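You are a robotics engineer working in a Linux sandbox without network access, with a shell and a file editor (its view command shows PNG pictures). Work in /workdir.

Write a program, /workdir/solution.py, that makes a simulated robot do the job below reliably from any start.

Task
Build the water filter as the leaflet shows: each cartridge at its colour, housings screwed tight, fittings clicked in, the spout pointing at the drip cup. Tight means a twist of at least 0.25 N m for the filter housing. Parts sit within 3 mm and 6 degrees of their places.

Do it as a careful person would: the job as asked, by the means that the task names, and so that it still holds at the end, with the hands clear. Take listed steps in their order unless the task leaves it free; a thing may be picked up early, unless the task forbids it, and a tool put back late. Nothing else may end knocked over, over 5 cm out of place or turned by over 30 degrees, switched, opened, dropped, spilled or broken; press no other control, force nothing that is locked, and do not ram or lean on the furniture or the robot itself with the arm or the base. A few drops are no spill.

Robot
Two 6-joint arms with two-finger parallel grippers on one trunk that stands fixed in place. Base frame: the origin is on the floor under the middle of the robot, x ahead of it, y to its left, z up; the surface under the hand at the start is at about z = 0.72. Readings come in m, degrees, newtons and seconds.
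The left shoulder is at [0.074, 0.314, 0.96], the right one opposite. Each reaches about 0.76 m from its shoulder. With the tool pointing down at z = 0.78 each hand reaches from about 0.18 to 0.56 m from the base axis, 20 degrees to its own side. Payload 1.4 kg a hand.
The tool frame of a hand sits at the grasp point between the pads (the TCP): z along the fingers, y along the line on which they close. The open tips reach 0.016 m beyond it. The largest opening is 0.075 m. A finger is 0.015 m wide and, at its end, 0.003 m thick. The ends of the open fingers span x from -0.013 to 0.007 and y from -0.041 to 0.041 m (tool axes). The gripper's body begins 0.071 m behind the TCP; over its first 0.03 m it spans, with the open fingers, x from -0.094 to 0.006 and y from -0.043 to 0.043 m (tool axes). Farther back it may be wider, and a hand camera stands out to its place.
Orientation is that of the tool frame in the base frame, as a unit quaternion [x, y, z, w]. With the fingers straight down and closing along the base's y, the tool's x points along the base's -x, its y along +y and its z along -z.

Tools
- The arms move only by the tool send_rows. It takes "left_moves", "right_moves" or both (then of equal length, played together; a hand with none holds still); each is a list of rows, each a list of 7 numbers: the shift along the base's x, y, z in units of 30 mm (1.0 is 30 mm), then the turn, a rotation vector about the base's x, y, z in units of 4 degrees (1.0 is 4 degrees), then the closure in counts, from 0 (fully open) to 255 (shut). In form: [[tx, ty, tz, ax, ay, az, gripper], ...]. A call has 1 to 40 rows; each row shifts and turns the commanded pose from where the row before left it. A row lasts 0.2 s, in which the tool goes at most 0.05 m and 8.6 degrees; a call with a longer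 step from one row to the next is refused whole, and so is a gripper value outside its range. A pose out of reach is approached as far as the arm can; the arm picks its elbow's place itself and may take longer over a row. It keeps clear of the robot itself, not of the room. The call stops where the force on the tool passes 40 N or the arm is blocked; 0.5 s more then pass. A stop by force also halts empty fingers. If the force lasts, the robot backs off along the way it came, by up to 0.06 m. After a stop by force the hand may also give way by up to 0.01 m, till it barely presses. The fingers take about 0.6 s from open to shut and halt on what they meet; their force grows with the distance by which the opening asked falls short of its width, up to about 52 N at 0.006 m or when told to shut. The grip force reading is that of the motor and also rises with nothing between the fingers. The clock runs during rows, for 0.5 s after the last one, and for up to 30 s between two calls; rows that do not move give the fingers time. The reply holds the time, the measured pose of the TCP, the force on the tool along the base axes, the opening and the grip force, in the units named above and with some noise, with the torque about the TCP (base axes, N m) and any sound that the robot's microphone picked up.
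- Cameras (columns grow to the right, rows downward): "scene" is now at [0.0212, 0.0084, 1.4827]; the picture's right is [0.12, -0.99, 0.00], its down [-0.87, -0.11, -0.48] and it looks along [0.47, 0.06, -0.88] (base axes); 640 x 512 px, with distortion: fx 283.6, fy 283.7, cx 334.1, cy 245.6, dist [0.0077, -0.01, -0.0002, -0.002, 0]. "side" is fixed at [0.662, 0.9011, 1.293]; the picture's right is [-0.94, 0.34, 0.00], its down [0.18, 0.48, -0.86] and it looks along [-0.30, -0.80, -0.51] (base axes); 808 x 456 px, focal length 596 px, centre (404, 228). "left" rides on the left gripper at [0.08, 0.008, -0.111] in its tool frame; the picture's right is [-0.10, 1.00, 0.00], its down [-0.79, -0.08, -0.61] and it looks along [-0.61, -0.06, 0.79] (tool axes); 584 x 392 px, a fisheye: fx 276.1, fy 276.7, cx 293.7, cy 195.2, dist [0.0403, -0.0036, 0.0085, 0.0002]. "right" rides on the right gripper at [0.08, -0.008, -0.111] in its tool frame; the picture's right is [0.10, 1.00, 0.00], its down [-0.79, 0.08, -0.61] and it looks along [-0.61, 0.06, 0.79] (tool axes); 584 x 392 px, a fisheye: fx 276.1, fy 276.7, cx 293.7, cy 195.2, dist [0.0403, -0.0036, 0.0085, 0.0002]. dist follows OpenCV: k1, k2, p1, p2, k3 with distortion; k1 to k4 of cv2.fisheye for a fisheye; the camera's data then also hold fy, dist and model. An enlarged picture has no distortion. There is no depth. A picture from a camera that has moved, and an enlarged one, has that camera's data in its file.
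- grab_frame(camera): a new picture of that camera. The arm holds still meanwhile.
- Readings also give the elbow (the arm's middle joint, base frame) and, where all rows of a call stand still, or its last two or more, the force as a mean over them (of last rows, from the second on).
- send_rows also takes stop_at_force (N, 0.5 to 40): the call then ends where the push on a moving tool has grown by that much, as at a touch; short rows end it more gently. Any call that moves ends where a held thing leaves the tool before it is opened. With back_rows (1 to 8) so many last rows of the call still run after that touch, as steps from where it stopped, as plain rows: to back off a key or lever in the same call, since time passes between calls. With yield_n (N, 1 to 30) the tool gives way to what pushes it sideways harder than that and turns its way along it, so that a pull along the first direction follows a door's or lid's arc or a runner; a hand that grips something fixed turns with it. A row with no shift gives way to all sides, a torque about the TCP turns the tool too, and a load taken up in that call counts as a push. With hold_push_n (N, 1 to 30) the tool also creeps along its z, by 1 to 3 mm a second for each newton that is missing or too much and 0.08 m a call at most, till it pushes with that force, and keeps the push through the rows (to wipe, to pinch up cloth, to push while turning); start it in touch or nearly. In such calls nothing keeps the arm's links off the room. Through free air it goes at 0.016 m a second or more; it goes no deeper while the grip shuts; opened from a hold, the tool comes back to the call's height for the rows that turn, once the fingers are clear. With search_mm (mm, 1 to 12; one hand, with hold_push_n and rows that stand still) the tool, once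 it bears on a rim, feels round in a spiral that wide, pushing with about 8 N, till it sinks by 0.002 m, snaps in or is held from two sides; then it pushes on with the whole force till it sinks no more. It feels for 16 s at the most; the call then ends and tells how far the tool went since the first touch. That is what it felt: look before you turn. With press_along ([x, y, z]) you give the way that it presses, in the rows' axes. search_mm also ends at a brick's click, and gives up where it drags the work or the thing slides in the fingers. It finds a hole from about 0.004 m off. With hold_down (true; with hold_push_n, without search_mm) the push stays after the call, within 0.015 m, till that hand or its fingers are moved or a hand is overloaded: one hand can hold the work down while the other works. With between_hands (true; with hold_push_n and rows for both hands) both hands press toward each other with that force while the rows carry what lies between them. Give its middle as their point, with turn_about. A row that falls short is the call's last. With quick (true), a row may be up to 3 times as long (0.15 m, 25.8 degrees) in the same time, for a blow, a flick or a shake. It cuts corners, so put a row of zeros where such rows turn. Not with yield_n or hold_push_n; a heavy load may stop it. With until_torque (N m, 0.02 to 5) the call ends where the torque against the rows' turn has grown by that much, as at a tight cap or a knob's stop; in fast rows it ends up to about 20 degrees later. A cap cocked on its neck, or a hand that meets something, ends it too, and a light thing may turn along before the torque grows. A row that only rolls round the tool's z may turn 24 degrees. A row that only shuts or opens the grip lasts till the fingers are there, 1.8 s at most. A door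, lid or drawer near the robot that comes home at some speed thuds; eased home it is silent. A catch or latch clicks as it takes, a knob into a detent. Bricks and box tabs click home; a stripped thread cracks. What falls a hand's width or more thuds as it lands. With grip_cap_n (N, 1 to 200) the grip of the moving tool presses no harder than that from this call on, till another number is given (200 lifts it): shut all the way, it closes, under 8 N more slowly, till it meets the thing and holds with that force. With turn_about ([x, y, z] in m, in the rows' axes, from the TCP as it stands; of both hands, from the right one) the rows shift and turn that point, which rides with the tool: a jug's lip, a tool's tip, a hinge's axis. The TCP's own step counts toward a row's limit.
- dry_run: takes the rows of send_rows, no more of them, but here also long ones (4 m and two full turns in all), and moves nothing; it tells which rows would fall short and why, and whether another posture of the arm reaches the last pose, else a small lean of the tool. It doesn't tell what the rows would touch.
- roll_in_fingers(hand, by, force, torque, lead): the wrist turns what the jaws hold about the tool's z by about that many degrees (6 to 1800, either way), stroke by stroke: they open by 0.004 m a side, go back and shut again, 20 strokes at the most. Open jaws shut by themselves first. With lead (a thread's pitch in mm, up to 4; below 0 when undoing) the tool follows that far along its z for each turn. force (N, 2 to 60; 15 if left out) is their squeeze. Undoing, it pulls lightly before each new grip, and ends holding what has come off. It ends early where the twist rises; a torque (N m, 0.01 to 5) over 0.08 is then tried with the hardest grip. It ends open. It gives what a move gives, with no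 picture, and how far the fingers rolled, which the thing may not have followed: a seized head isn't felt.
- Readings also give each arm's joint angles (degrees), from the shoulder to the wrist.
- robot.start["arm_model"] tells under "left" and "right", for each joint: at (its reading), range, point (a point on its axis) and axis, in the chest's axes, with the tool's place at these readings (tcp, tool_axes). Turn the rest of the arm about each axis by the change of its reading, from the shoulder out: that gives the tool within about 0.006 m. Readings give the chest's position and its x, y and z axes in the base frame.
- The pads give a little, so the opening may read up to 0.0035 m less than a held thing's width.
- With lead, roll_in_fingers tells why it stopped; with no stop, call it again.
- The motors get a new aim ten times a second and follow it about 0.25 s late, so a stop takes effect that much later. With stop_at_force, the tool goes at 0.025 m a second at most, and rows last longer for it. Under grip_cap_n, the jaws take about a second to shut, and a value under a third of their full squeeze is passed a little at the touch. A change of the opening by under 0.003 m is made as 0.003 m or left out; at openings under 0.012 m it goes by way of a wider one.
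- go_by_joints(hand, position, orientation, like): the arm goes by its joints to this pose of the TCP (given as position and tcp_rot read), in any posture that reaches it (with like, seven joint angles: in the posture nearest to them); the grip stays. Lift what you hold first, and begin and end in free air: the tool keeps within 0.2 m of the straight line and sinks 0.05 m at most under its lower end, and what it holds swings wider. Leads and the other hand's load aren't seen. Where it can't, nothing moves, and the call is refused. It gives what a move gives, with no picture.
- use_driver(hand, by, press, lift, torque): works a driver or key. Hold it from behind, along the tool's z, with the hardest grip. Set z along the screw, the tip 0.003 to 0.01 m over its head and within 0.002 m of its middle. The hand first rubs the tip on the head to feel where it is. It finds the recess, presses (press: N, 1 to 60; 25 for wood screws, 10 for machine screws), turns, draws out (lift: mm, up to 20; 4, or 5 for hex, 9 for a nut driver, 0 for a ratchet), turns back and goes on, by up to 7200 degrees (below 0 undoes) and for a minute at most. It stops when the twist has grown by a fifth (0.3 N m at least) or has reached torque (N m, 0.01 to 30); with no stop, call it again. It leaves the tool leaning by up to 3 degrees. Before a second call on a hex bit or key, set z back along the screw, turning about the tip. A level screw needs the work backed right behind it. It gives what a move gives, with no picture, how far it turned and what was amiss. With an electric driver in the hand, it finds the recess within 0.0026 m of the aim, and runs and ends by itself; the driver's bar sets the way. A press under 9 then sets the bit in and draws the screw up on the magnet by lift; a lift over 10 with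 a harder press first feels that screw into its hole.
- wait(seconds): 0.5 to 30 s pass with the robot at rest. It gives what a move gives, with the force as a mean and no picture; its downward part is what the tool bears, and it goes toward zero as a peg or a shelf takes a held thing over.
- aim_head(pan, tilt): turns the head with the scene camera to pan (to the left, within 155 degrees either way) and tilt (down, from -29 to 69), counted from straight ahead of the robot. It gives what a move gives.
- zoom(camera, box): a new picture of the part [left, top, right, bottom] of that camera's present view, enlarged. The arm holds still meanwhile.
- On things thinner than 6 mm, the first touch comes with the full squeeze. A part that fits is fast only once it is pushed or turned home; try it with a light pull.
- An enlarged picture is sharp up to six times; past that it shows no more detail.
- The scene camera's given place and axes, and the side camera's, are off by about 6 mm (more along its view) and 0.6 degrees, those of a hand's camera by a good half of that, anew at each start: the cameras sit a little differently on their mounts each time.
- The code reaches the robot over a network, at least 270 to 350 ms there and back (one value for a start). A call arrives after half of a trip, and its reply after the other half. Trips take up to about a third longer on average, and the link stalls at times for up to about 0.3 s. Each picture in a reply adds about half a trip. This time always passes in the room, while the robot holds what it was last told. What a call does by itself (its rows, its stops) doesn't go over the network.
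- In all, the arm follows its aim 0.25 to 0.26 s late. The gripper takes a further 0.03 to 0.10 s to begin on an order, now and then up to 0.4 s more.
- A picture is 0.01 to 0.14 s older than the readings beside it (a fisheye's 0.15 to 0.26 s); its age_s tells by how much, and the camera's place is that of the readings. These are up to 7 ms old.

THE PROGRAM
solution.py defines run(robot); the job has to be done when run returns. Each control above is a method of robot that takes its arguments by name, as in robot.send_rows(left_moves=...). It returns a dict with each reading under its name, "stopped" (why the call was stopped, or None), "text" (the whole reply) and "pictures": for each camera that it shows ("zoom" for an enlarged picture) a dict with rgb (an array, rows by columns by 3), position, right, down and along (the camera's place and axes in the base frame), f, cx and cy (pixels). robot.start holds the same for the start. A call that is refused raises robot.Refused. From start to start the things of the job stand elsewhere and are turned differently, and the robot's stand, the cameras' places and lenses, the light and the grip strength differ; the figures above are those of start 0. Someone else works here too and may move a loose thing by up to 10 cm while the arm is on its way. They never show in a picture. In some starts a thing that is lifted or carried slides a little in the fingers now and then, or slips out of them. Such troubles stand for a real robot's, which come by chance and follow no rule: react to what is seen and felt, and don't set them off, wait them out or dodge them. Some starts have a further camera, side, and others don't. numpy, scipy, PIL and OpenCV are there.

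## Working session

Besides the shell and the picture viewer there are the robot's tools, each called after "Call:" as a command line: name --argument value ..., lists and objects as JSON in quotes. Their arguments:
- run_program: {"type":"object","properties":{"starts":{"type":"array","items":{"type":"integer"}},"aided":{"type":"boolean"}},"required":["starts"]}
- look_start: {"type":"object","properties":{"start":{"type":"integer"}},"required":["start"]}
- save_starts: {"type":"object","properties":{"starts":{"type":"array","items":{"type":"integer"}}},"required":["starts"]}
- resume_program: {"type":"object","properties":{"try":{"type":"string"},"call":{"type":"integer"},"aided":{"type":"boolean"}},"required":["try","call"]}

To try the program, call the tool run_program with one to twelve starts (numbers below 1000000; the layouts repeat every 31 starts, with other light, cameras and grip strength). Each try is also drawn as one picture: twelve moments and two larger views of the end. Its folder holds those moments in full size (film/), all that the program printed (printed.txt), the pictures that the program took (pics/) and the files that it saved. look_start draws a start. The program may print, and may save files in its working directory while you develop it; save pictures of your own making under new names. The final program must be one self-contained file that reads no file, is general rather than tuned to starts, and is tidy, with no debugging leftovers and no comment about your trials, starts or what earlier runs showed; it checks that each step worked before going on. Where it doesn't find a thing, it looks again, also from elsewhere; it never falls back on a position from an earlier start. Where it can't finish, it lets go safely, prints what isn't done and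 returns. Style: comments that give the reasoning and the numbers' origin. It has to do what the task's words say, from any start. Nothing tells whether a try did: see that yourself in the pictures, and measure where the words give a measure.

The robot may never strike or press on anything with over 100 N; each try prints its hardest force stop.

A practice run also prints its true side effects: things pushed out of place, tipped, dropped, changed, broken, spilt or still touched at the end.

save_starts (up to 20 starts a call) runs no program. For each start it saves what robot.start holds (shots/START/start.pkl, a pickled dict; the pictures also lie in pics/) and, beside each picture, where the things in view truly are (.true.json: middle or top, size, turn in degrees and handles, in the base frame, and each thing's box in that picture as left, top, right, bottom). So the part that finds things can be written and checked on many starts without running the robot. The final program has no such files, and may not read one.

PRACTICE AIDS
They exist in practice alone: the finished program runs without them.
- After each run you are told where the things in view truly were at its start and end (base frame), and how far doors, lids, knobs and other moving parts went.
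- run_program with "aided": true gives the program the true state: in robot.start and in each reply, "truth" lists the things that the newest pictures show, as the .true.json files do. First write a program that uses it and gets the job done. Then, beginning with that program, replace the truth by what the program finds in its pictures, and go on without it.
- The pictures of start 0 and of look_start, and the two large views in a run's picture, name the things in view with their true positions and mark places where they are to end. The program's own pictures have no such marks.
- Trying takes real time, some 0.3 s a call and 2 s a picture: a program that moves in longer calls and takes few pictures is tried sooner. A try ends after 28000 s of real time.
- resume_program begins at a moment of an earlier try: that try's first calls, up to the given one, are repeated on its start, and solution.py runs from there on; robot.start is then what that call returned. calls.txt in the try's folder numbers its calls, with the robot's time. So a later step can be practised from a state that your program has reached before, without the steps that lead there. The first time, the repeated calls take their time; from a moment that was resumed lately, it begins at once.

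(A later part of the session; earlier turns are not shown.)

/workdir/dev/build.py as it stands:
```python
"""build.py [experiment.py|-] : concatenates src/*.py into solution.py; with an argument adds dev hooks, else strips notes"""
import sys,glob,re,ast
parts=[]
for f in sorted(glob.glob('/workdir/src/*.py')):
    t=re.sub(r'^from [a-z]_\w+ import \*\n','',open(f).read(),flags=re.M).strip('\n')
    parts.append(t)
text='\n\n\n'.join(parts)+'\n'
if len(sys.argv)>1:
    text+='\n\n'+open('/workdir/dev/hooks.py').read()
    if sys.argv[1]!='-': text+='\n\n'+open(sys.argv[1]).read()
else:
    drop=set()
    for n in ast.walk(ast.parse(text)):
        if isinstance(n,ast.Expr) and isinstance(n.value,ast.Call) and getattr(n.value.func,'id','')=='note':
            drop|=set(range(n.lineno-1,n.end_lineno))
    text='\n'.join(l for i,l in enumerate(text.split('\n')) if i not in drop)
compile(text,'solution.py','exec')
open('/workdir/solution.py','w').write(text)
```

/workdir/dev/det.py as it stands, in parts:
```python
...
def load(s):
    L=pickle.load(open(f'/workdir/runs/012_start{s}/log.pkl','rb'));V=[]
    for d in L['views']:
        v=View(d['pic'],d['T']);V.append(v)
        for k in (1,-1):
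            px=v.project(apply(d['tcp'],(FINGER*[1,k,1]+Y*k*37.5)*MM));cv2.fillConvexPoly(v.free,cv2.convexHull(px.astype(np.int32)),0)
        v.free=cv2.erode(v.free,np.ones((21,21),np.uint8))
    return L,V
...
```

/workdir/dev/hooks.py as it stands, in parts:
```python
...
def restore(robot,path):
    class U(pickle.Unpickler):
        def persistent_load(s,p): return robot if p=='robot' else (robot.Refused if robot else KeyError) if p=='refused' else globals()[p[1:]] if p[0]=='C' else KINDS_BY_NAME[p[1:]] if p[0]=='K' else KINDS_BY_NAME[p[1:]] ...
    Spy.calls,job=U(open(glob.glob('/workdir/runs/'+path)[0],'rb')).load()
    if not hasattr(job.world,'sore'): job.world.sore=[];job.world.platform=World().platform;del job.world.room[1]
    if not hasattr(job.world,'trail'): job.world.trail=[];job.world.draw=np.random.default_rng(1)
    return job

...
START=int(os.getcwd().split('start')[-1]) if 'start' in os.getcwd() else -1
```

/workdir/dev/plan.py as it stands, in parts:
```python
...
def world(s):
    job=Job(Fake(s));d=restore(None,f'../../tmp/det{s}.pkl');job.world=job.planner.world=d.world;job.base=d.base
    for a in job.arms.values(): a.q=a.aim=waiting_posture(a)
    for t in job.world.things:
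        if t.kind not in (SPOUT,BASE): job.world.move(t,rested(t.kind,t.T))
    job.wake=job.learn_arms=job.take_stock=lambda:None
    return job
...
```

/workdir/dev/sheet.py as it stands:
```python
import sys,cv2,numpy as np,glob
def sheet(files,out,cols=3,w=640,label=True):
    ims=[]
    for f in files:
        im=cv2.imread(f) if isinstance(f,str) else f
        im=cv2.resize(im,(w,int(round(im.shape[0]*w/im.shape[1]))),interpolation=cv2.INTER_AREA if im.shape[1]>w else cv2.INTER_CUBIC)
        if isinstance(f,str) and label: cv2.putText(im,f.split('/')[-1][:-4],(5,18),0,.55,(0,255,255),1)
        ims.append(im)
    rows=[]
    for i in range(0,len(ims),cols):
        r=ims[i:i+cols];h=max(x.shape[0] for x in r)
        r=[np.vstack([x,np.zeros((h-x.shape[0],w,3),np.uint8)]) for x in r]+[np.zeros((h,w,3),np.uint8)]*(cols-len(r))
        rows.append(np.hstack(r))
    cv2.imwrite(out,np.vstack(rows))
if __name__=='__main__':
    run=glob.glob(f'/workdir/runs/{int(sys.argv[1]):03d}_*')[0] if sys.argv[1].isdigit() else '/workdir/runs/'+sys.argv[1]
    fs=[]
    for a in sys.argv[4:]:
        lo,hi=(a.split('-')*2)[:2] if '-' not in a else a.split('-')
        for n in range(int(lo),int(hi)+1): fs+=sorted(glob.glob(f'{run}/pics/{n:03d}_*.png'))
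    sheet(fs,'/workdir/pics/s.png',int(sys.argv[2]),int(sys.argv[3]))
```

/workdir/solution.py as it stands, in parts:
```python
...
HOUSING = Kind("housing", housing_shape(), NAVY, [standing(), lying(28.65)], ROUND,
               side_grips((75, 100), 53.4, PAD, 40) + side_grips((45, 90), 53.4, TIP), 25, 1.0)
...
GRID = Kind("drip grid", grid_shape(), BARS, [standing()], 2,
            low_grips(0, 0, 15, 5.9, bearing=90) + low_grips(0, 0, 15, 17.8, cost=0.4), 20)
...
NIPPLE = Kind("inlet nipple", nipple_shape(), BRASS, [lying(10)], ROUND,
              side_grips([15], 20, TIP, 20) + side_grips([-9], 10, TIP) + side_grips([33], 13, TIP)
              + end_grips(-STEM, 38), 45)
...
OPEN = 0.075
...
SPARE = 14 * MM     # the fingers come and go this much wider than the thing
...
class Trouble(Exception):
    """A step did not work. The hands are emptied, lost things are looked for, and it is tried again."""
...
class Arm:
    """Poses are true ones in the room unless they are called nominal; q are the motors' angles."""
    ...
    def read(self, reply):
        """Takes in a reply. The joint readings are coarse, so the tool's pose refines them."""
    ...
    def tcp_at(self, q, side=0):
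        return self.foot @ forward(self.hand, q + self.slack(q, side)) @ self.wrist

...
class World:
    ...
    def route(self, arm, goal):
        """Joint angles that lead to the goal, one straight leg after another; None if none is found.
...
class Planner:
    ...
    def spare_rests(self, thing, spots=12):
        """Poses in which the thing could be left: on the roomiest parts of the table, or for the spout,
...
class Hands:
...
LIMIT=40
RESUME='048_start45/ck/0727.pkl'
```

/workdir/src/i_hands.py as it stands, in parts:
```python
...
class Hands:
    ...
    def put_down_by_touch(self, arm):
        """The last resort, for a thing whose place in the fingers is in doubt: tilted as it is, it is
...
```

```bash
cd /workdir && python3 dev/build.py && grep -n "\.force\b\|\.squeeze\b" solution.py; ./e <<'E'
sub('e','''        self.width = OPEN - SPARE                       # how wide it is there
''','''        self.width = OPEN - SPARE                       # how wide it is there
        self.clung = 0                                  # how often it was to be put aside
''')
sub('e','''        self.force = np.array(reply[hand + "_force"])
''','')
sub('e','''        self.squeeze = reply[hand + "_finger_force"]
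''','')
E
python3 - <<'E'
p='/workdir/dev/hooks.py';t=open(p).read()
t+='''
_read=Arm.read
def _rd(self,reply):
    _read(self,reply);self.force=np.array(reply[self.hand+'_force']);self.squeeze=reply[self.hand+'_finger_force']
Arm.read=_rd
'''
open(p,'w').write(t)
E
cat > exp.py <<'E'
LIMIT=85
SAVE_VIEWS=True
TEST={55:NIPPLE,58:HOUSING,59:GRID}
_pick=Hands.pick
def _pk(self,arm,thing,*a):
    _pick(self,arm,thing,*a)
    if TEST.get(START) is thing.kind:
        del TEST[START];arm.clung=2;raise Trouble('TEST by touch')
Hands.pick=_pk
E
python3 dev/build.py && python3 /tmp/unused.py; awk 'length>120{print FILENAME": "FNR": "length}' solution.py; python3 dev/build.py exp.py && cd dev && cat > x47.py <<'E'
from off import *
job=restore(None,'048_start45/ck/0727.pkl')
arm=job.active;thing=arm.held
class Stop(Exception): pass
def go(arm,q,s): print('go',arm.tcp_at(q)[:3,3],job.world.route(arm,q) is not None);raise Stop
job.go=go
try: job.put_down_by_touch(arm)
except Stop: pass
print(len(job.planner.spare_rests(thing)))
E
python3 x47.py; cd ..; grep -n "^START\|START *=" dev/hooks.py | head -3; python3 -c "
used=set(range(0,54))|{54,56,57,60,70,71,73,74,78,79,81,85,102,104,105,109,110,116,136}
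for l in (0,2,4,6,7,9,10,12,13,16,20,23,24,25,26,27,28,29,30): print(l,[s for s in range(l,200,31) if s not in used][:2],end='; ')"
```

```text
837:        self.grips, self.squeeze, self.weight = grips, squeeze, weight
957:        self.force = np.array(reply[hand + "_force"])
959:        self.squeeze = reply[hand + "_finger_force"]
1953:        arm.grip(0, grip_cap_n=thing.kind.squeeze)
unused def run 2678
go [0.52 0.4  0.76] True
132
124:START=int(os.getcwd().split('start')[-1]) if 'start' in os.getcwd() else -1
0 [62, 93]; 2 [64, 95]; 4 [66, 97]; 6 [68, 99]; 7 [69, 100]; 9 [133, 164]; 10 [72, 103]; 12 [167, 198]; 13 [75, 106]; 16 [140, 171]; 20 [82, 113]; 23 [147, 178]; 24 [55, 86]; 25 [87, 118]; 26 [88, 119]; 27 [58, 89]; 28 [59, 90]; 29 [91, 122]; 30 [61, 92]; 
```

Call:
run_program --starts '[55,58,59,72,61,62,64,66,68,69,133,167]'

```text
start 55: the program ran to its end; ended at 0 s after 0 calls; force stops 0; side effects: none; picture: runs/051_start55/film.png
truly, at the start (base frame, m): water filter base middle [0.494, 0.014, 0.75], turned -92.0 degrees; seal ring middle [0.29, 0.152, 0.734], turned -87.0 degrees; sediment cartridge middle [0.367, 0.236, 0.777], turned -39.0 degrees; spacer disc middle [0.358, -0.134, 0.725], turned -97.0 degrees; seal ring middle [0.294, 0.064, 0.734], turned -87.0 degrees; carbon cartridge middle [0.433, 0.234, 0.777], turned -86.0 degrees; spacer disc middle [0.447, -0.406, 0.725], turned 109.0 degrees; seal ring middle [0.298, -0.024, 0.734], turned -87.0 degrees; ceramic cartridge middle [0.527, 0.197, 0.777], turned -95.0 degrees; spacer disc middle [0.61, -0.256, 0.725], turned 8.0 degrees; drip cup middle [0.28, -0.182, 0.73], turned -97.0 degrees; drip grid middle [0.453, 0.394, 0.733], turned -71.0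 degrees; filter housing middle [0.326, 0.335, 0.748], turned 2.0 degrees; filter housing middle [0.443, 0.305, 0.785], turned -90.0 degrees; filter housing middle [0.6, 0.316, 0.748], turned 108.0 degrees; inlet nipple middle [0.515, -0.214, 0.73], turned -120.0 degrees
truly, at the end (base frame, m): water filter base middle [0.494, 0.014, 0.75], turned -92.0 degrees; seal ring middle [0.29, 0.152, 0.734], turned -87.0 degrees; sediment cartridge middle [0.367, 0.236, 0.777], turned -39.0 degrees; spacer disc middle [0.358, -0.134, 0.725], turned -97.0 degrees; seal ring middle [0.294, 0.064, 0.734], turned -87.0 degrees; carbon cartridge middle [0.433, 0.234, 0.777], turned -86.0 degrees; spacer disc middle [0.447, -0.406, 0.725], turned 109.0 degrees; seal ring middle [0.298, -0.024, 0.734], turned -87.0 degrees; ceramic cartridge middle [0.527, 0.197, 0.777], turned -95.0 degrees; spacer disc middle [0.61, -0.256, 0.725], turned 8.0 degrees; drip cup middle [0.28, -0.182, 0.73], turned -97.0 degrees; drip grid middle [0.453, 0.394, 0.733], turned -71.0 degrees; filter housing middle [0.326, 0.335, 0.748], turned 2.0 degrees; filter housing middle [0.443, 0.305, 0.785], turned -90.0 degrees; filter housing middle [0.6, 0.316, 0.748], turned 108.0 degrees; inlet nipple middle [0.515, -0.214, 0.73], turned -120.0 degrees
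^^^^^^^^
  File "solution.py", line 2743, in _r
    _read(self,reply);self.reply=reply
    ~~~~~^^^^^^^^^^^^
  File "solution.py", line 2743, in _r
    _read(self,reply);self.reply=reply
    ~~~~~^^^^^^^^^^^^
  File "solution.py", line 2743, in _r
    _read(self,reply);self.reply=reply
    ~~~~~^^^^^^^^^^^^
  [Previous line repeated 988 more times]
RecursionError: maximum recursion depth exceeded

calls 0 troubles 0

start 58: the program ran to its end; ended at 0 s after 0 calls; force stops 0; side effects: none; picture: runs/051_start58/film.png
truly, at the start (base frame, m): water filter base middle [0.437, 0.043, 0.75], turned -90.0 degrees; seal ring middle [0.248, 0.157, 0.734], turned -96.0 degrees; sediment cartridge middle [0.262, 0.231, 0.777], turned -89.0 degrees; spacer disc middle [0.314, -0.12, 0.725], turned -82.0 degrees; seal ring middle [0.239, 0.07, 0.734], turned -96.0 degrees; carbon cartridge middle [0.406, 0.255, 0.777], turned 153.0 degrees; spacer disc middle [0.46, -0.342, 0.725], turned -126.0 degrees; seal ring middle [0.23, -0.018, 0.734], turned -96.0 degrees; ceramic cartridge middle [0.475, 0.264, 0.777], turned -20.0 degrees; spacer disc middle [0.539, -0.253, 0.725], turned 33.0 degrees; drip cup middle [0.227, -0.179, 0.73], turned -98.0 degrees; drip grid middle [0.226, 0.289, 0.733], turned 2.0 degrees; filter housing middle [0.252, 0.436, 0.748], turned 116.0 degrees; filter housing middle [0.413, 0.364, 0.748], turned 149.0 degrees; filter housing middle [0.609, 0.411, 0.748], turned -74.0 degrees; inlet nipple middle [0.446, -0.183, 0.73], turned 16.0 degrees
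truly, at the end (base frame, m): water filter base middle [0.437, 0.043, 0.75], turned -90.0 degrees; seal ring middle [0.248, 0.157, 0.734], turned -96.0 degrees; sediment cartridge middle [0.262, 0.231, 0.777], turned -89.0 degrees; spacer disc middle [0.314, -0.12, 0.725], turned -82.0 degrees; seal ring middle [0.239, 0.07, 0.734], turned -96.0 degrees; carbon cartridge middle [0.406, 0.255, 0.777], turned 153.0 degrees; spacer disc middle [0.46, -0.342, 0.725], turned -126.0 degrees; seal ring middle [0.23, -0.018, 0.734], turned -96.0 degrees; ceramic cartridge middle [0.475, 0.264, 0.777], turned -20.0 degrees; spacer disc middle [0.539, -0.253, 0.725], turned 33.0 degrees; drip cup middle [0.227, -0.179, 0.73], turned -98.0 degrees; drip grid middle [0.226, 0.289, 0.733], turned 2.0 degrees; filter housing middle [0.252, 0.436, 0.748], turned 116.0 degrees; filter housing middle [0.413, 0.364, 0.748], turned 149.0 degrees; filter housing middle [0.609, 0.411, 0.748], turned -74.0 degrees; inlet nipple middle [0.446, -0.183, 0.73], turned 16.0 degrees
^^^^^^^^
  File "solution.py", line 2743, in _r
    _read(self,reply);self.reply=reply
    ~~~~~^^^^^^^^^^^^
  File "solution.py", line 2743, in _r
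    _read(self,reply);self.reply=reply
    ~~~~~^^^^^^^^^^^^
  File "solution.py", line 2743, in _r
    _read(self,reply);self.reply=reply
    ~~~~~^^^^^^^^^^^^
  [Previous line repeated 988 more times]
RecursionError: maximum recursion depth exceeded

calls 0 troubles 0

start 59: the program ran to its end; ended at 0 s after 0 calls; force stops 0; side effects: none; picture: runs/051_start59/film.png
truly, at the start (base frame, m): water filter base middle [0.475, 0.0, 0.75], turned -93.0 degrees; seal ring middle [0.322, 0.086, 0.734], turned -89.0 degrees; sediment cartridge middle [0.409, 0.208, 0.777], turned 5.0 degrees; spacer disc middle [0.312, -0.417, 0.725], turned -133.0 degrees; seal ring middle [0.323, -0.002, 0.734], turned -89.0 degrees; carbon cartridge middle [0.483, 0.212, 0.777], turned -20.0 degrees; spacer disc middle [0.648, -0.267, 0.725], turned -175.0 degrees; seal ring middle [0.325, -0.09, 0.734], turned -89.0 degrees; ceramic cartridge middle [0.545, 0.184, 0.777], turned -86.0 degrees; spacer disc middle [0.527, -0.201, 0.725], turned -113.0 degrees; drip cup middle [0.273, -0.2, 0.73], turned 171.0 degrees; drip grid middle [0.312, 0.231, 0.733], turned -48.0 degrees; filter housing middle [0.356, 0.394, 0.748], turned -38.0 degrees; filter housing middle [0.432, 0.292, 0.785], turned -85.0 degrees; filter housing middle [0.599, 0.284, 0.748], turned -167.0 degrees; inlet nipple middle [0.427, -0.355, 0.73], turned 35.0 degrees
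truly, at the end (base frame, m): water filter base middle [0.475, 0.0, 0.75], turned -93.0 degrees; seal ring middle [0.322, 0.086, 0.734], turned -89.0 degrees; sediment cartridge middle [0.409, 0.208, 0.777], turned 5.0 degrees; spacer disc middle [0.312, -0.417, 0.725], turned -133.0 degrees; seal ring middle [0.323, -0.002, 0.734], turned -89.0 degrees; carbon cartridge middle [0.483, 0.212, 0.777], turned -20.0 degrees; spacer disc middle [0.648, -0.267, 0.725], turned -175.0 degrees; seal ring middle [0.325, -0.09, 0.734], turned -89.0 degrees; ceramic cartridge middle [0.545, 0.184, 0.777], turned -86.0 degrees; spacer disc middle [0.527, -0.201, 0.725], turned -113.0 degrees; drip cup middle [0.273, -0.2, 0.73], turned 171.0 degrees; drip grid middle [0.312, 0.231, 0.733], turned -48.0 degrees; filter housing middle [0.356, 0.394, 0.748], turned -38.0 degrees; filter housing middle [0.432, 0.292, 0.785], turned -85.0 degrees; filter housing middle [0.599, 0.284, 0.748], turned -167.0 degrees; inlet nipple middle [0.427, -0.355, 0.73], turned 35.0 degrees
^^^^^^^^
  File "solution.py", line 2743, in _r
    _read(self,reply);self.reply=reply
    ~~~~~^^^^^^^^^^^^
  File "solution.py", line 2743, in _r
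    _read(self,reply);self.reply=reply
    ~~~~~^^^^^^^^^^^^
  File "solution.py", line 2743, in _r
    _read(self,reply);self.reply=reply
    ~~~~~^^^^^^^^^^^^
  [Previous line repeated 988 more times]
RecursionError: maximum recursion depth exceeded

calls 0 troubles 0

start 72: the program ran to its end; ended at 0 s after 0 calls; force stops 0; side effects: none; picture: runs/051_start72/film.png
truly, at the start (base frame, m): water filter base middle [0.46, 0.01, 0.75], turned -90.0 degrees; seal ring middle [0.288, 0.086, 0.734], turned -96.0 degrees; sediment cartridge middle [0.36, 0.228, 0.777], turned 16.0 degrees; spacer disc middle [0.341, -0.182, 0.725], turned -143.0 degrees; seal ring middle [0.279, -0.001, 0.734], turned -96.0 degrees; carbon cartridge middle [0.463, 0.304, 0.777], turned -5.0 degrees; spacer disc middle [0.489, -0.208, 0.725], turned -26.0 degrees; seal ring middle [0.27, -0.089, 0.734], turned -96.0 degrees; ceramic cartridge middle [0.493, 0.203, 0.777], turned 56.0 degrees; spacer disc middle [0.626, -0.248, 0.725], turned -91.0 degrees; drip cup middle [0.264, -0.235, 0.73], turned -86.0 degrees; drip grid middle [0.269, 0.382, 0.733], turned 174.0 degrees; filter housing middle [0.265, 0.256, 0.785], turned -84.0 degrees; filter housing middle [0.409, 0.392, 0.748], turned 168.0 degrees; filter housing middle [0.604, 0.347, 0.748], turned 166.0 degrees; inlet nipple middle [0.589, -0.335, 0.73], turned 109.0 degrees
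truly, at the end (base frame, m): water filter base middle [0.46, 0.01, 0.75], turned -90.0 degrees; seal ring middle [0.288, 0.086, 0.734], turned -96.0 degrees; sediment cartridge middle [0.36, 0.228, 0.777], turned 16.0 degrees; spacer disc middle [0.341, -0.182, 0.725], turned -143.0 degrees; seal ring middle [0.279, -0.001, 0.734], turned -96.0 degrees; carbon cartridge middle [0.463, 0.304, 0.777], turned -5.0 degrees; spacer disc middle [0.489, -0.208, 0.725], turned -26.0 degrees; seal ring middle [0.27, -0.089, 0.734], turned -96.0 degrees; ceramic cartridge middle [0.493, 0.203, 0.777], turned 56.0 degrees; spacer disc middle [0.626, -0.248, 0.725], turned -91.0 degrees; drip cup middle [0.264, -0.235, 0.73], turned -86.0 degrees; drip grid middle [0.269, 0.382, 0.733], turned 174.0 degrees; filter housing middle [0.265, 0.256, 0.785], turned -84.0 degrees; filter housing middle [0.409, 0.392, 0.748], turned 168.0 degrees; filter housing middle [0.604, 0.347, 0.748], turned 166.0 degrees; inlet nipple middle [0.589, -0.335, 0.73], turned 109.0 degrees
^^^^^^^^
  File "solution.py", line 2743, in _r
    _read(self,reply);self.reply=reply
    ~~~~~^^^^^^^^^^^^
  File "solution.py", line 2743, in _r
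    _read(self,reply);self.reply=reply
    ~~~~~^^^^^^^^^^^^
  File "solution.py", line 2743, in _r
    _read(self,reply);self.reply=reply
    ~~~~~^^^^^^^^^^^^
  [Previous line repeated 988 more times]
RecursionError: maximum recursion depth exceeded

calls 0 troubles 0

start 61: the program ran to its end; ended at 0 s after 0 calls; force stops 0; side effects: none; picture: runs/051_start61/film.png
truly, at the start (base frame, m): water filter base middle [0.404, 0.041, 0.75], turned -86.0 degrees; seal ring middle [0.256, 0.094, 0.734], turned -86.0 degrees; sediment cartridge middle [0.358, 0.251, 0.777], turned 97.0 degrees; spacer disc middle [0.214, -0.301, 0.725], turned -81.0 degrees; seal ring middle [0.262, 0.006, 0.734], turned -86.0 degrees; carbon cartridge middle [0.422, 0.298, 0.777], turned 65.0 degrees; spacer disc middle [0.619, -0.206, 0.725], turned 122.0 degrees; seal ring middle [0.268, -0.081, 0.734], turned -86.0 degrees; ceramic cartridge middle [0.643, 0.33, 0.777], turned -64.0 degrees; spacer disc middle [0.334, -0.33, 0.725], turned 123.0 degrees; drip cup middle [0.25, -0.165, 0.73], turned -172.0 degrees; drip grid middle [0.337, 0.325, 0.733], turned 98.0 degrees; filter housing middle [0.235, 0.39, 0.748], turned -106.0 degrees; filter housing middle [0.388, 0.42, 0.748], turned 12.0 degrees; filter housing middle [0.528, 0.388, 0.748], turned 136.0 degrees; inlet nipple middle [0.418, -0.308, 0.73], turned -110.0 degrees
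truly, at the end (base frame, m): water filter base middle [0.404, 0.041, 0.75], turned -86.0 degrees; seal ring middle [0.256, 0.094, 0.734], turned -86.0 degrees; sediment cartridge middle [0.358, 0.251, 0.777], turned 97.0 degrees; spacer disc middle [0.214, -0.301, 0.725], turned -81.0 degrees; seal ring middle [0.262, 0.006, 0.734], turned -86.0 degrees; carbon cartridge middle [0.422, 0.298, 0.777], turned 65.0 degrees; spacer disc middle [0.619, -0.206, 0.725], turned 122.0 degrees; seal ring middle [0.268, -0.081, 0.734], turned -86.0 degrees; ceramic cartridge middle [0.643, 0.33, 0.777], turned -64.0 degrees; spacer disc middle [0.334, -0.33, 0.725], turned 123.0 degrees; drip cup middle [0.25, -0.165, 0.73], turned -172.0 degrees; drip grid middle [0.337, 0.325, 0.733], turned 98.0 degrees; filter housing middle [0.235, 0.39, 0.748], turned -106.0 degrees; filter housing middle [0.388, 0.42, 0.748], turned 12.0 degrees; filter housing middle [0.528, 0.388, 0.748], turned 136.0 degrees; inlet nipple middle [0.418, -0.308, 0.73], turned -110.0 degrees
^^^^^^^^
  File "solution.py", line 2743, in _r
    _read(self,reply);self.reply=reply
    ~~~~~^^^^^^^^^^^^
  File "solution.py", line 2743, in _r
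    _read(self,reply);self.reply=reply
    ~~~~~^^^^^^^^^^^^
  File "solution.py", line 2743, in _r
    _read(self,reply);self.reply=reply
    ~~~~~^^^^^^^^^^^^
  [Previous line repeated 988 more times]
RecursionError: maximum recursion depth exceeded

calls 0 troubles 0

start 62: the program ran to its end; ended at 0 s after 0 calls; force stops 0; side effects: none; picture: runs/051_start62/film.png
truly, at the start (base frame, m): water filter base middle [0.483, 0.079, 0.75], turned -94.0 degrees; seal ring middle [0.312, 0.158, 0.734], turned -81.0 degrees; sediment cartridge middle [0.304, 0.233, 0.777], turned 176.0 degrees; spacer disc middle [0.322, -0.364, 0.725], turned -51.0 degrees; seal ring middle [0.326, 0.071, 0.734], turned -81.0 degrees; carbon cartridge middle [0.484, 0.269, 0.777], turned -87.0 degrees; spacer disc middle [0.408, -0.328, 0.725], turned 30.0 degrees; seal ring middle [0.339, -0.015, 0.734], turned -81.0 degrees; ceramic cartridge middle [0.578, 0.317, 0.777], turned 89.0 degrees; spacer disc middle [0.502, -0.12, 0.725], turned 43.0 degrees; drip cup middle [0.264, -0.138, 0.73], turned -113.0 degrees; drip grid middle [0.282, 0.417, 0.733], turned 81.0 degrees; filter housing middle [0.355, 0.361, 0.785], turned -84.0 degrees; filter housing middle [0.463, 0.343, 0.785], turned -71.0 degrees; filter housing middle [0.663, 0.407, 0.748], turned -4.0 degrees; inlet nipple middle [0.606, -0.161, 0.73], turned 82.0 degrees
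truly, at the end (base frame, m): water filter base middle [0.483, 0.079, 0.75], turned -94.0 degrees; seal ring middle [0.312, 0.158, 0.734], turned -81.0 degrees; sediment cartridge middle [0.304, 0.233, 0.777], turned 176.0 degrees; spacer disc middle [0.322, -0.364, 0.725], turned -51.0 degrees; seal ring middle [0.326, 0.071, 0.734], turned -81.0 degrees; carbon cartridge middle [0.484, 0.269, 0.777], turned -87.0 degrees; spacer disc middle [0.408, -0.328, 0.725], turned 30.0 degrees; seal ring middle [0.339, -0.015, 0.734], turned -81.0 degrees; ceramic cartridge middle [0.578, 0.317, 0.777], turned 89.0 degrees; spacer disc middle [0.502, -0.12, 0.725], turned 43.0 degrees; drip cup middle [0.264, -0.138, 0.73], turned -113.0 degrees; drip grid middle [0.282, 0.417, 0.733], turned 81.0 degrees; filter housing middle [0.355, 0.361, 0.785], turned -84.0 degrees; filter housing middle [0.463, 0.343, 0.785], turned -71.0 degrees; filter housing middle [0.663, 0.407, 0.748], turned -4.0 degrees; inlet nipple middle [0.606, -0.161, 0.73], turned 82.0 degrees
^^^^^^^^
  File "solution.py", line 2743, in _r
    _read(self,reply);self.reply=reply
    ~~~~~^^^^^^^^^^^^
  File "solution.py", line 2743, in _r
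    _read(self,reply);self.reply=reply
    ~~~~~^^^^^^^^^^^^
  File "solution.py", line 2743, in _r
    _read(self,reply);self.reply=reply
    ~~~~~^^^^^^^^^^^^
  [Previous line repeated 988 more times]
RecursionError: maximum recursion depth exceeded

calls 0 troubles 0

start 64: the program ran to its end; ended at 0 s after 0 calls; force stops 0; side effects: none; picture: runs/051_start64/film.png
truly, at the start (base frame, m): water filter base middle [0.451, 0.015, 0.75], turned -96.0 degrees; seal ring middle [0.301, 0.149, 0.734], turned -87.0 degrees; sediment cartridge middle [0.374, 0.21, 0.777], turned -75.0 degrees; spacer disc middle [0.622, -0.33, 0.725], turned 48.0 degrees; seal ring middle [0.306, 0.061, 0.734], turned -87.0 degrees; carbon cartridge middle [0.498, 0.208, 0.777], turned -128.0 degrees; spacer disc middle [0.432, -0.18, 0.725], turned 27.0 degrees; seal ring middle [0.311, -0.027, 0.734], turned -87.0 degrees; ceramic cartridge middle [0.603, 0.232, 0.777], turned 171.0 degrees; spacer disc middle [0.479, -0.399, 0.725], turned 135.0 degrees; drip cup middle [0.289, -0.192, 0.73], turned -129.0 degrees; drip grid middle [0.283, 0.254, 0.733], turned -97.0 degrees; filter housing middle [0.296, 0.381, 0.748], turned 133.0 degrees; filter housing middle [0.431, 0.346, 0.748], turned -101.0 degrees; filter housing middle [0.57, 0.324, 0.748], turned -153.0 degrees; inlet nipple middle [0.522, -0.404, 0.73], turned -20.0 degrees
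truly, at the end (base frame, m): water filter base middle [0.451, 0.015, 0.75], turned -96.0 degrees; seal ring middle [0.301, 0.149, 0.734], turned -87.0 degrees; sediment cartridge middle [0.374, 0.21, 0.777], turned -75.0 degrees; spacer disc middle [0.622, -0.33, 0.725], turned 48.0 degrees; seal ring middle [0.306, 0.061, 0.734], turned -87.0 degrees; carbon cartridge middle [0.498, 0.208, 0.777], turned -128.0 degrees; spacer disc middle [0.432, -0.18, 0.725], turned 27.0 degrees; seal ring middle [0.311, -0.027, 0.734], turned -87.0 degrees; ceramic cartridge middle [0.603, 0.232, 0.777], turned 171.0 degrees; spacer disc middle [0.479, -0.399, 0.725], turned 135.0 degrees; drip cup middle [0.289, -0.192, 0.73], turned -129.0 degrees; drip grid middle [0.283, 0.254, 0.733], turned -97.0 degrees; filter housing middle [0.296, 0.381, 0.748], turned 133.0 degrees; filter housing middle [0.431, 0.346, 0.748], turned -101.0 degrees; filter housing middle [0.57, 0.324, 0.748], turned -153.0 degrees; inlet nipple middle [0.522, -0.404, 0.73], turned -20.0 degrees
^^^^^^^^
  File "solution.py", line 2743, in _r
    _read(self,reply);self.reply=reply
    ~~~~~^^^^^^^^^^^^
  File "solution.py", line 2743, in _r
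    _read(self,reply);self.reply=reply
    ~~~~~^^^^^^^^^^^^
  File "solution.py", line 2743, in _r
    _read(self,reply);self.reply=reply
    ~~~~~^^^^^^^^^^^^
  [Previous line repeated 988 more times]
RecursionError: maximum recursion depth exceeded

calls 0 troubles 0

start 66: the program ran to its end; ended at 0 s after 0 calls; force stops 0; side effects: none; picture: runs/051_start66/film.png
truly, at the start (base frame, m): water filter base middle [0.41, 0.01, 0.75], turned -90.0 degrees; seal ring middle [0.244, 0.123, 0.734], turned -98.0 degrees; sediment cartridge middle [0.24, 0.203, 0.777], turned 28.0 degrees; spacer disc middle [0.357, -0.406, 0.725], turned -82.0 degrees; seal ring middle [0.232, 0.036, 0.734], turned -98.0 degrees; carbon cartridge middle [0.329, 0.195, 0.777], turned 0.0 degrees; spacer disc middle [0.389, -0.177, 0.725], turned -83.0 degrees; seal ring middle [0.219, -0.051, 0.734], turned -98.0 degrees; ceramic cartridge middle [0.477, 0.219, 0.777], turned 54.0 degrees; spacer disc middle [0.534, -0.349, 0.725], turned 39.0 degrees; drip cup middle [0.248, -0.178, 0.73], turned -88.0 degrees; drip grid middle [0.424, 0.375, 0.733], turned 84.0 degrees; filter housing middle [0.312, 0.31, 0.785], turned -78.0 degrees; filter housing middle [0.395, 0.292, 0.785], turned -94.0 degrees; filter housing middle [0.608, 0.324, 0.748], turned 27.0 degrees; inlet nipple middle [0.412, -0.231, 0.73], turned 111.0 degrees
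truly, at the end (base frame, m): water filter base middle [0.41, 0.01, 0.75], turned -90.0 degrees; seal ring middle [0.244, 0.123, 0.734], turned -98.0 degrees; sediment cartridge middle [0.24, 0.203, 0.777], turned 28.0 degrees; spacer disc middle [0.357, -0.406, 0.725], turned -82.0 degrees; seal ring middle [0.232, 0.036, 0.734], turned -98.0 degrees; carbon cartridge middle [0.329, 0.195, 0.777], turned 0.0 degrees; spacer disc middle [0.389, -0.177, 0.725], turned -83.0 degrees; seal ring middle [0.219, -0.051, 0.734], turned -98.0 degrees; ceramic cartridge middle [0.477, 0.219, 0.777], turned 54.0 degrees; spacer disc middle [0.534, -0.349, 0.725], turned 39.0 degrees; drip cup middle [0.248, -0.178, 0.73], turned -88.0 degrees; drip grid middle [0.424, 0.375, 0.733], turned 84.0 degrees; filter housing middle [0.312, 0.31, 0.785], turned -78.0 degrees; filter housing middle [0.395, 0.292, 0.785], turned -94.0 degrees; filter housing middle [0.608, 0.324, 0.748], turned 27.0 degrees; inlet nipple middle [0.412, -0.231, 0.73], turned 111.0 degrees
^^^^^^^^
  File "solution.py", line 2743, in _r
    _read(self,reply);self.reply=reply
    ~~~~~^^^^^^^^^^^^
  File "solution.py", line 2743, in _r
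    _read(self,reply);self.reply=reply
    ~~~~~^^^^^^^^^^^^
  File "solution.py", line 2743, in _r
    _read(self,reply);self.reply=reply
    ~~~~~^^^^^^^^^^^^
  [Previous line repeated 988 more times]
RecursionError: maximum recursion depth exceeded

calls 0 troubles 0

start 68: the program ran to its end; ended at 0 s after 0 calls; force stops 0; side effects: none; picture: runs/051_start68/film.png
truly, at the start (base frame, m): water filter base middle [0.398, 0.049, 0.75], turned -98.0 degrees; seal ring middle [0.221, 0.15, 0.734], turned -88.0 degrees; sediment cartridge middle [0.424, 0.245, 0.777], turned 0.0 degrees; spacer disc middle [0.375, -0.359, 0.725], turned 13.0 degrees; seal ring middle [0.224, 0.062, 0.734], turned -88.0 degrees; carbon cartridge middle [0.419, 0.305, 0.777], turned -7.0 degrees; spacer disc middle [0.328, -0.146, 0.725], turned -11.0 degrees; seal ring middle [0.228, -0.026, 0.734], turned -88.0 degrees; ceramic cartridge middle [0.614, 0.318, 0.777], turned 10.0 degrees; spacer disc middle [0.496, -0.147, 0.725], turned -88.0 degrees; drip cup middle [0.248, -0.151, 0.73], turned -98.0 degrees; drip grid middle [0.229, 0.34, 0.733], turned -24.0 degrees; filter housing middle [0.249, 0.466, 0.748], turned 101.0 degrees; filter housing middle [0.387, 0.417, 0.748], turned -163.0 degrees; filter housing middle [0.549, 0.428, 0.748], turned -140.0 degrees; inlet nipple middle [0.579, -0.193, 0.73], turned -70.0 degrees
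truly, at the end (base frame, m): water filter base middle [0.398, 0.049, 0.75], turned -98.0 degrees; seal ring middle [0.221, 0.15, 0.734], turned -88.0 degrees; sediment cartridge middle [0.424, 0.245, 0.777], turned 0.0 degrees; spacer disc middle [0.375, -0.359, 0.725], turned 13.0 degrees; seal ring middle [0.224, 0.062, 0.734], turned -88.0 degrees; carbon cartridge middle [0.419, 0.305, 0.777], turned -7.0 degrees; spacer disc middle [0.328, -0.146, 0.725], turned -11.0 degrees; seal ring middle [0.228, -0.026, 0.734], turned -88.0 degrees; ceramic cartridge middle [0.614, 0.318, 0.777], turned 10.0 degrees; spacer disc middle [0.496, -0.147, 0.725], turned -88.0 degrees; drip cup middle [0.248, -0.151, 0.73], turned -98.0 degrees; drip grid middle [0.229, 0.34, 0.733], turned -24.0 degrees; filter housing middle [0.249, 0.466, 0.748], turned 101.0 degrees; filter housing middle [0.387, 0.417, 0.748], turned -163.0 degrees; filter housing middle [0.549, 0.428, 0.748], turned -140.0 degrees; inlet nipple middle [0.579, -0.193, 0.73], turned -70.0 degrees
^^^^^^^^
  File "solution.py", line 2743, in _r
    _read(self,reply);self.reply=reply
    ~~~~~^^^^^^^^^^^^
  File "solution.py", line 2743, in _r
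    _read(self,reply);self.reply=reply
    ~~~~~^^^^^^^^^^^^
  File "solution.py", line 2743, in _r
    _read(self,reply);self.reply=reply
    ~~~~~^^^^^^^^^^^^
  [Previous line repeated 988 more times]
RecursionError: maximum recursion depth exceeded

calls 0 troubles 0

start 69: the program ran to its end; ended at 0 s after 0 calls; force stops 0; side effects: none; picture: runs/051_start69/film.png
truly, at the start (base frame, m): water filter base middle [0.438, 0.061, 0.75], turned -87.0 degrees; seal ring middle [0.22, 0.202, 0.734], turned -87.0 degrees; sediment cartridge middle [0.31, 0.214, 0.777], turned -169.0 degrees; spacer disc middle [0.291, -0.358, 0.725], turned 42.0 degrees; seal ring middle [0.224, 0.114, 0.734], turned -87.0 degrees; carbon cartridge middle [0.516, 0.326, 0.777], turned 42.0 degrees; spacer disc middle [0.59, -0.244, 0.725], turned 11.0 degrees; seal ring middle [0.229, 0.026, 0.734], turned -87.0 degrees; ceramic cartridge middle [0.473, 0.259, 0.777], turned -66.0 degrees; spacer disc middle [0.473, -0.128, 0.725], turned -18.0 degrees; drip cup middle [0.215, -0.098, 0.73], turned -96.0 degrees; drip grid middle [0.469, 0.407, 0.733], turned 148.0 degrees; filter housing middle [0.268, 0.372, 0.748], turned -111.0 degrees; filter housing middle [0.377, 0.358, 0.785], turned -92.0 degrees; filter housing middle [0.599, 0.384, 0.748], turned 84.0 degrees; inlet nipple middle [0.446, -0.164, 0.73], turned -68.0 degrees
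truly, at the end (base frame, m): water filter base middle [0.438, 0.061, 0.75], turned -87.0 degrees; seal ring middle [0.22, 0.202, 0.734], turned -87.0 degrees; sediment cartridge middle [0.31, 0.214, 0.777], turned -169.0 degrees; spacer disc middle [0.291, -0.358, 0.725], turned 42.0 degrees; seal ring middle [0.224, 0.114, 0.734], turned -87.0 degrees; carbon cartridge middle [0.516, 0.326, 0.777], turned 42.0 degrees; spacer disc middle [0.59, -0.244, 0.725], turned 11.0 degrees; seal ring middle [0.229, 0.026, 0.734], turned -87.0 degrees; ceramic cartridge middle [0.473, 0.259, 0.777], turned -66.0 degrees; spacer disc middle [0.473, -0.128, 0.725], turned -18.0 degrees; drip cup middle [0.215, -0.098, 0.73], turned -96.0 degrees; drip grid middle [0.469, 0.407, 0.733], turned 148.0 degrees; filter housing middle [0.268, 0.372, 0.748], turned -111.0 degrees; filter housing middle [0.377, 0.358, 0.785], turned -92.0 degrees; filter housing middle [0.599, 0.384, 0.748], turned 84.0 degrees; inlet nipple middle [0.446, -0.164, 0.73], turned -68.0 degrees
^^^^^^^^
  File "solution.py", line 2743, in _r
    _read(self,reply);self.reply=reply
    ~~~~~^^^^^^^^^^^^
  File "solution.py", line 2743, in _r
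    _read(self,reply);self.reply=reply
    ~~~~~^^^^^^^^^^^^
  File "solution.py", line 2743, in _r
    _read(self,reply);self.reply=reply
    ~~~~~^^^^^^^^^^^^
  [Previous line repeated 988 more times]
RecursionError: maximum recursion depth exceeded

calls 0 troubles 0

start 133: the program ran to its end; ended at 0 s after 0 calls; force stops 0; side effects: none; picture: runs/051_start133/film.png
truly, at the start (base frame, m): water filter base middle [0.461, -0.053, 0.75], turned 90.0 degrees; seal ring middle [0.291, 0.042, 0.734], turned -87.0 degrees; sediment cartridge middle [0.265, 0.234, 0.777], turned -89.0 degrees; spacer disc middle [0.313, -0.474, 0.725], turned -103.0 degrees; seal ring middle [0.295, -0.046, 0.734], turned -87.0 degrees; carbon cartridge middle [0.47, 0.143, 0.777], turned -89.0 degrees; spacer disc middle [0.551, -0.469, 0.725], turned 85.0 degrees; seal ring middle [0.3, -0.133, 0.734], turned -87.0 degrees; ceramic cartridge middle [0.541, 0.19, 0.777], turned -67.0 degrees; spacer disc middle [0.683, -0.35, 0.725], turned 134.0 degrees; drip cup middle [0.267, -0.249, 0.73], turned -83.0 degrees; drip grid middle [0.298, 0.159, 0.733], turned -163.0 degrees; filter housing middle [0.298, 0.361, 0.748], turned 80.0 degrees; filter housing middle [0.415, 0.228, 0.785], turned -58.0 degrees; filter housing middle [0.577, 0.299, 0.748], turned -155.0 degrees; inlet nipple middle [0.358, -0.495, 0.73], turned -9.0 degrees
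truly, at the end (base frame, m): water filter base middle [0.461, -0.053, 0.75], turned 90.0 degrees; seal ring middle [0.291, 0.042, 0.734], turned -87.0 degrees; sediment cartridge middle [0.265, 0.234, 0.777], turned -89.0 degrees; spacer disc middle [0.313, -0.474, 0.725], turned -103.0 degrees; seal ring middle [0.295, -0.046, 0.734], turned -87.0 degrees; carbon cartridge middle [0.47, 0.143, 0.777], turned -89.0 degrees; spacer disc middle [0.551, -0.469, 0.725], turned 85.0 degrees; seal ring middle [0.3, -0.133, 0.734], turned -87.0 degrees; ceramic cartridge middle [0.541, 0.19, 0.777], turned -67.0 degrees; spacer disc middle [0.683, -0.35, 0.725], turned 134.0 degrees; drip cup middle [0.267, -0.249, 0.73], turned -83.0 degrees; drip grid middle [0.298, 0.159, 0.733], turned -163.0 degrees; filter housing middle [0.298, 0.361, 0.748], turned 80.0 degrees; filter housing middle [0.415, 0.228, 0.785], turned -58.0 degrees; filter housing middle [0.577, 0.299, 0.748], turned -155.0 degrees; inlet nipple middle [0.358, -0.495, 0.73], turned -9.0 degrees
^^^^^^^^
  File "solution.py", line 2743, in _r
    _read(self,reply);self.reply=reply
    ~~~~~^^^^^^^^^^^^
  File "solution.py", line 2743, in _r
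    _read(self,reply);self.reply=reply
    ~~~~~^^^^^^^^^^^^
  File "solution.py", line 2743, in _r
    _read(self,reply);self.reply=reply
    ~~~~~^^^^^^^^^^^^
  [Previous line repeated 988 more times]
RecursionError: maximum recursion depth exceeded

calls 0 troubles 0

start 167: the program ran to its end; ended at 0 s after 0 calls; force stops 0; side effects: none; picture: runs/051_start167/film.png
truly, at the start (base frame, m): water filter base middle [0.487, -0.012, 0.75], turned 92.0 degrees; seal ring middle [0.282, 0.09, 0.734], turned -93.0 degrees; sediment cartridge middle [0.354, 0.269, 0.777], turned 175.0 degrees; spacer disc middle [0.358, -0.035, 0.725], turned -81.0 degrees; seal ring middle [0.277, 0.003, 0.734], turned -93.0 degrees; carbon cartridge middle [0.376, 0.194, 0.777], turned -165.0 degrees; spacer disc middle [0.656, -0.336, 0.725], turned 103.0 degrees; seal ring middle [0.272, -0.085, 0.734], turned -93.0 degrees; ceramic cartridge middle [0.48, 0.184, 0.777], turned -3.0 degrees; spacer disc middle [0.47, -0.223, 0.725], turned 120.0 degrees; drip cup middle [0.324, -0.189, 0.73], turned 173.0 degrees; drip grid middle [0.277, 0.205, 0.733], turned -121.0 degrees; filter housing middle [0.302, 0.391, 0.748], turned 99.0 degrees; filter housing middle [0.443, 0.305, 0.785], turned -90.0 degrees; filter housing middle [0.535, 0.308, 0.748], turned 11.0 degrees; inlet nipple middle [0.452, -0.38, 0.73], turned 158.0 degrees
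truly, at the end (base frame, m): water filter base middle [0.487, -0.012, 0.75], turned 92.0 degrees; seal ring middle [0.282, 0.09, 0.734], turned -93.0 degrees; sediment cartridge middle [0.354, 0.269, 0.777], turned 175.0 degrees; spacer disc middle [0.358, -0.035, 0.725], turned -81.0 degrees; seal ring middle [0.277, 0.003, 0.734], turned -93.0 degrees; carbon cartridge middle [0.376, 0.194, 0.777], turned -165.0 degrees; spacer disc middle [0.656, -0.336, 0.725], turned 103.0 degrees; seal ring middle [0.272, -0.085, 0.734], turned -93.0 degrees; ceramic cartridge middle [0.48, 0.184, 0.777], turned -3.0 degrees; spacer disc middle [0.47, -0.223, 0.725], turned 120.0 degrees; drip cup middle [0.324, -0.189, 0.73], turned 173.0 degrees; drip grid middle [0.277, 0.205, 0.733], turned -121.0 degrees; filter housing middle [0.302, 0.391, 0.748], turned 99.0 degrees; filter housing middle [0.443, 0.305, 0.785], turned -90.0 degrees; filter housing middle [0.535, 0.308, 0.748], turned 11.0 degrees; inlet nipple middle [0.452, -0.38, 0.73], turned 158.0 degrees
^^^^^^^^
  File "solution.py", line 2743, in _r
    _read(self,reply);self.reply=reply
    ~~~~~^^^^^^^^^^^^
  File "solution.py", line 2743, in _r
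    _read(self,reply);self.reply=reply
    ~~~~~^^^^^^^^^^^^
  File "solution.py", line 2743, in _r
    _read(self,reply);self.reply=reply
    ~~~~~^^^^^^^^^^^^
  [Previous line repeated 988 more times]
RecursionError: maximum recursion depth exceeded

calls 0 troubles 0
```

```bash
cd /workdir && python3 - <<'E'
p='/workdir/dev/hooks.py';t=open(p).read()
t=t[:t.rindex('\n_read=Arm.read\ndef _rd')]
t=t.replace("_read(self,reply);self.reply=reply","_read(self,reply);self.reply=reply;self.force=np.array(reply[self.hand+'_force']);self.squeeze=reply[self.hand+'_finger_force']")
open(p,'w').write(t)
E
python3 dev/build.py exp.py && python3 - <<'E'
import re,collections
t=open('/workdir/solution.py').read()
c=collections.Counter(re.findall(r'^(?:def )?(_\w+)[=(]',t,flags=re.M));print([k for k,v in c.items() if v>1])
E
cat > dev/smoke.py <<'E'
import runpy,pickle,os,glob
os.makedirs('/tmp/smoke_start55',exist_ok=True);os.chdir('/tmp/smoke_start55')
g=runpy.run_path('/workdir/solution.py')
class R:
    class Refused(Exception): pass
    start=pickle.load(open(sorted(glob.glob('/workdir/shots/*/start.pkl'))[0],'rb'))
    def __getattr__(s,n):
        def f(**k): print('first call',n);os._exit(0)
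        return f
g['run'](R())
E
python3 -u dev/smoke.py
```

```text
[]
first call go_by_joints
```

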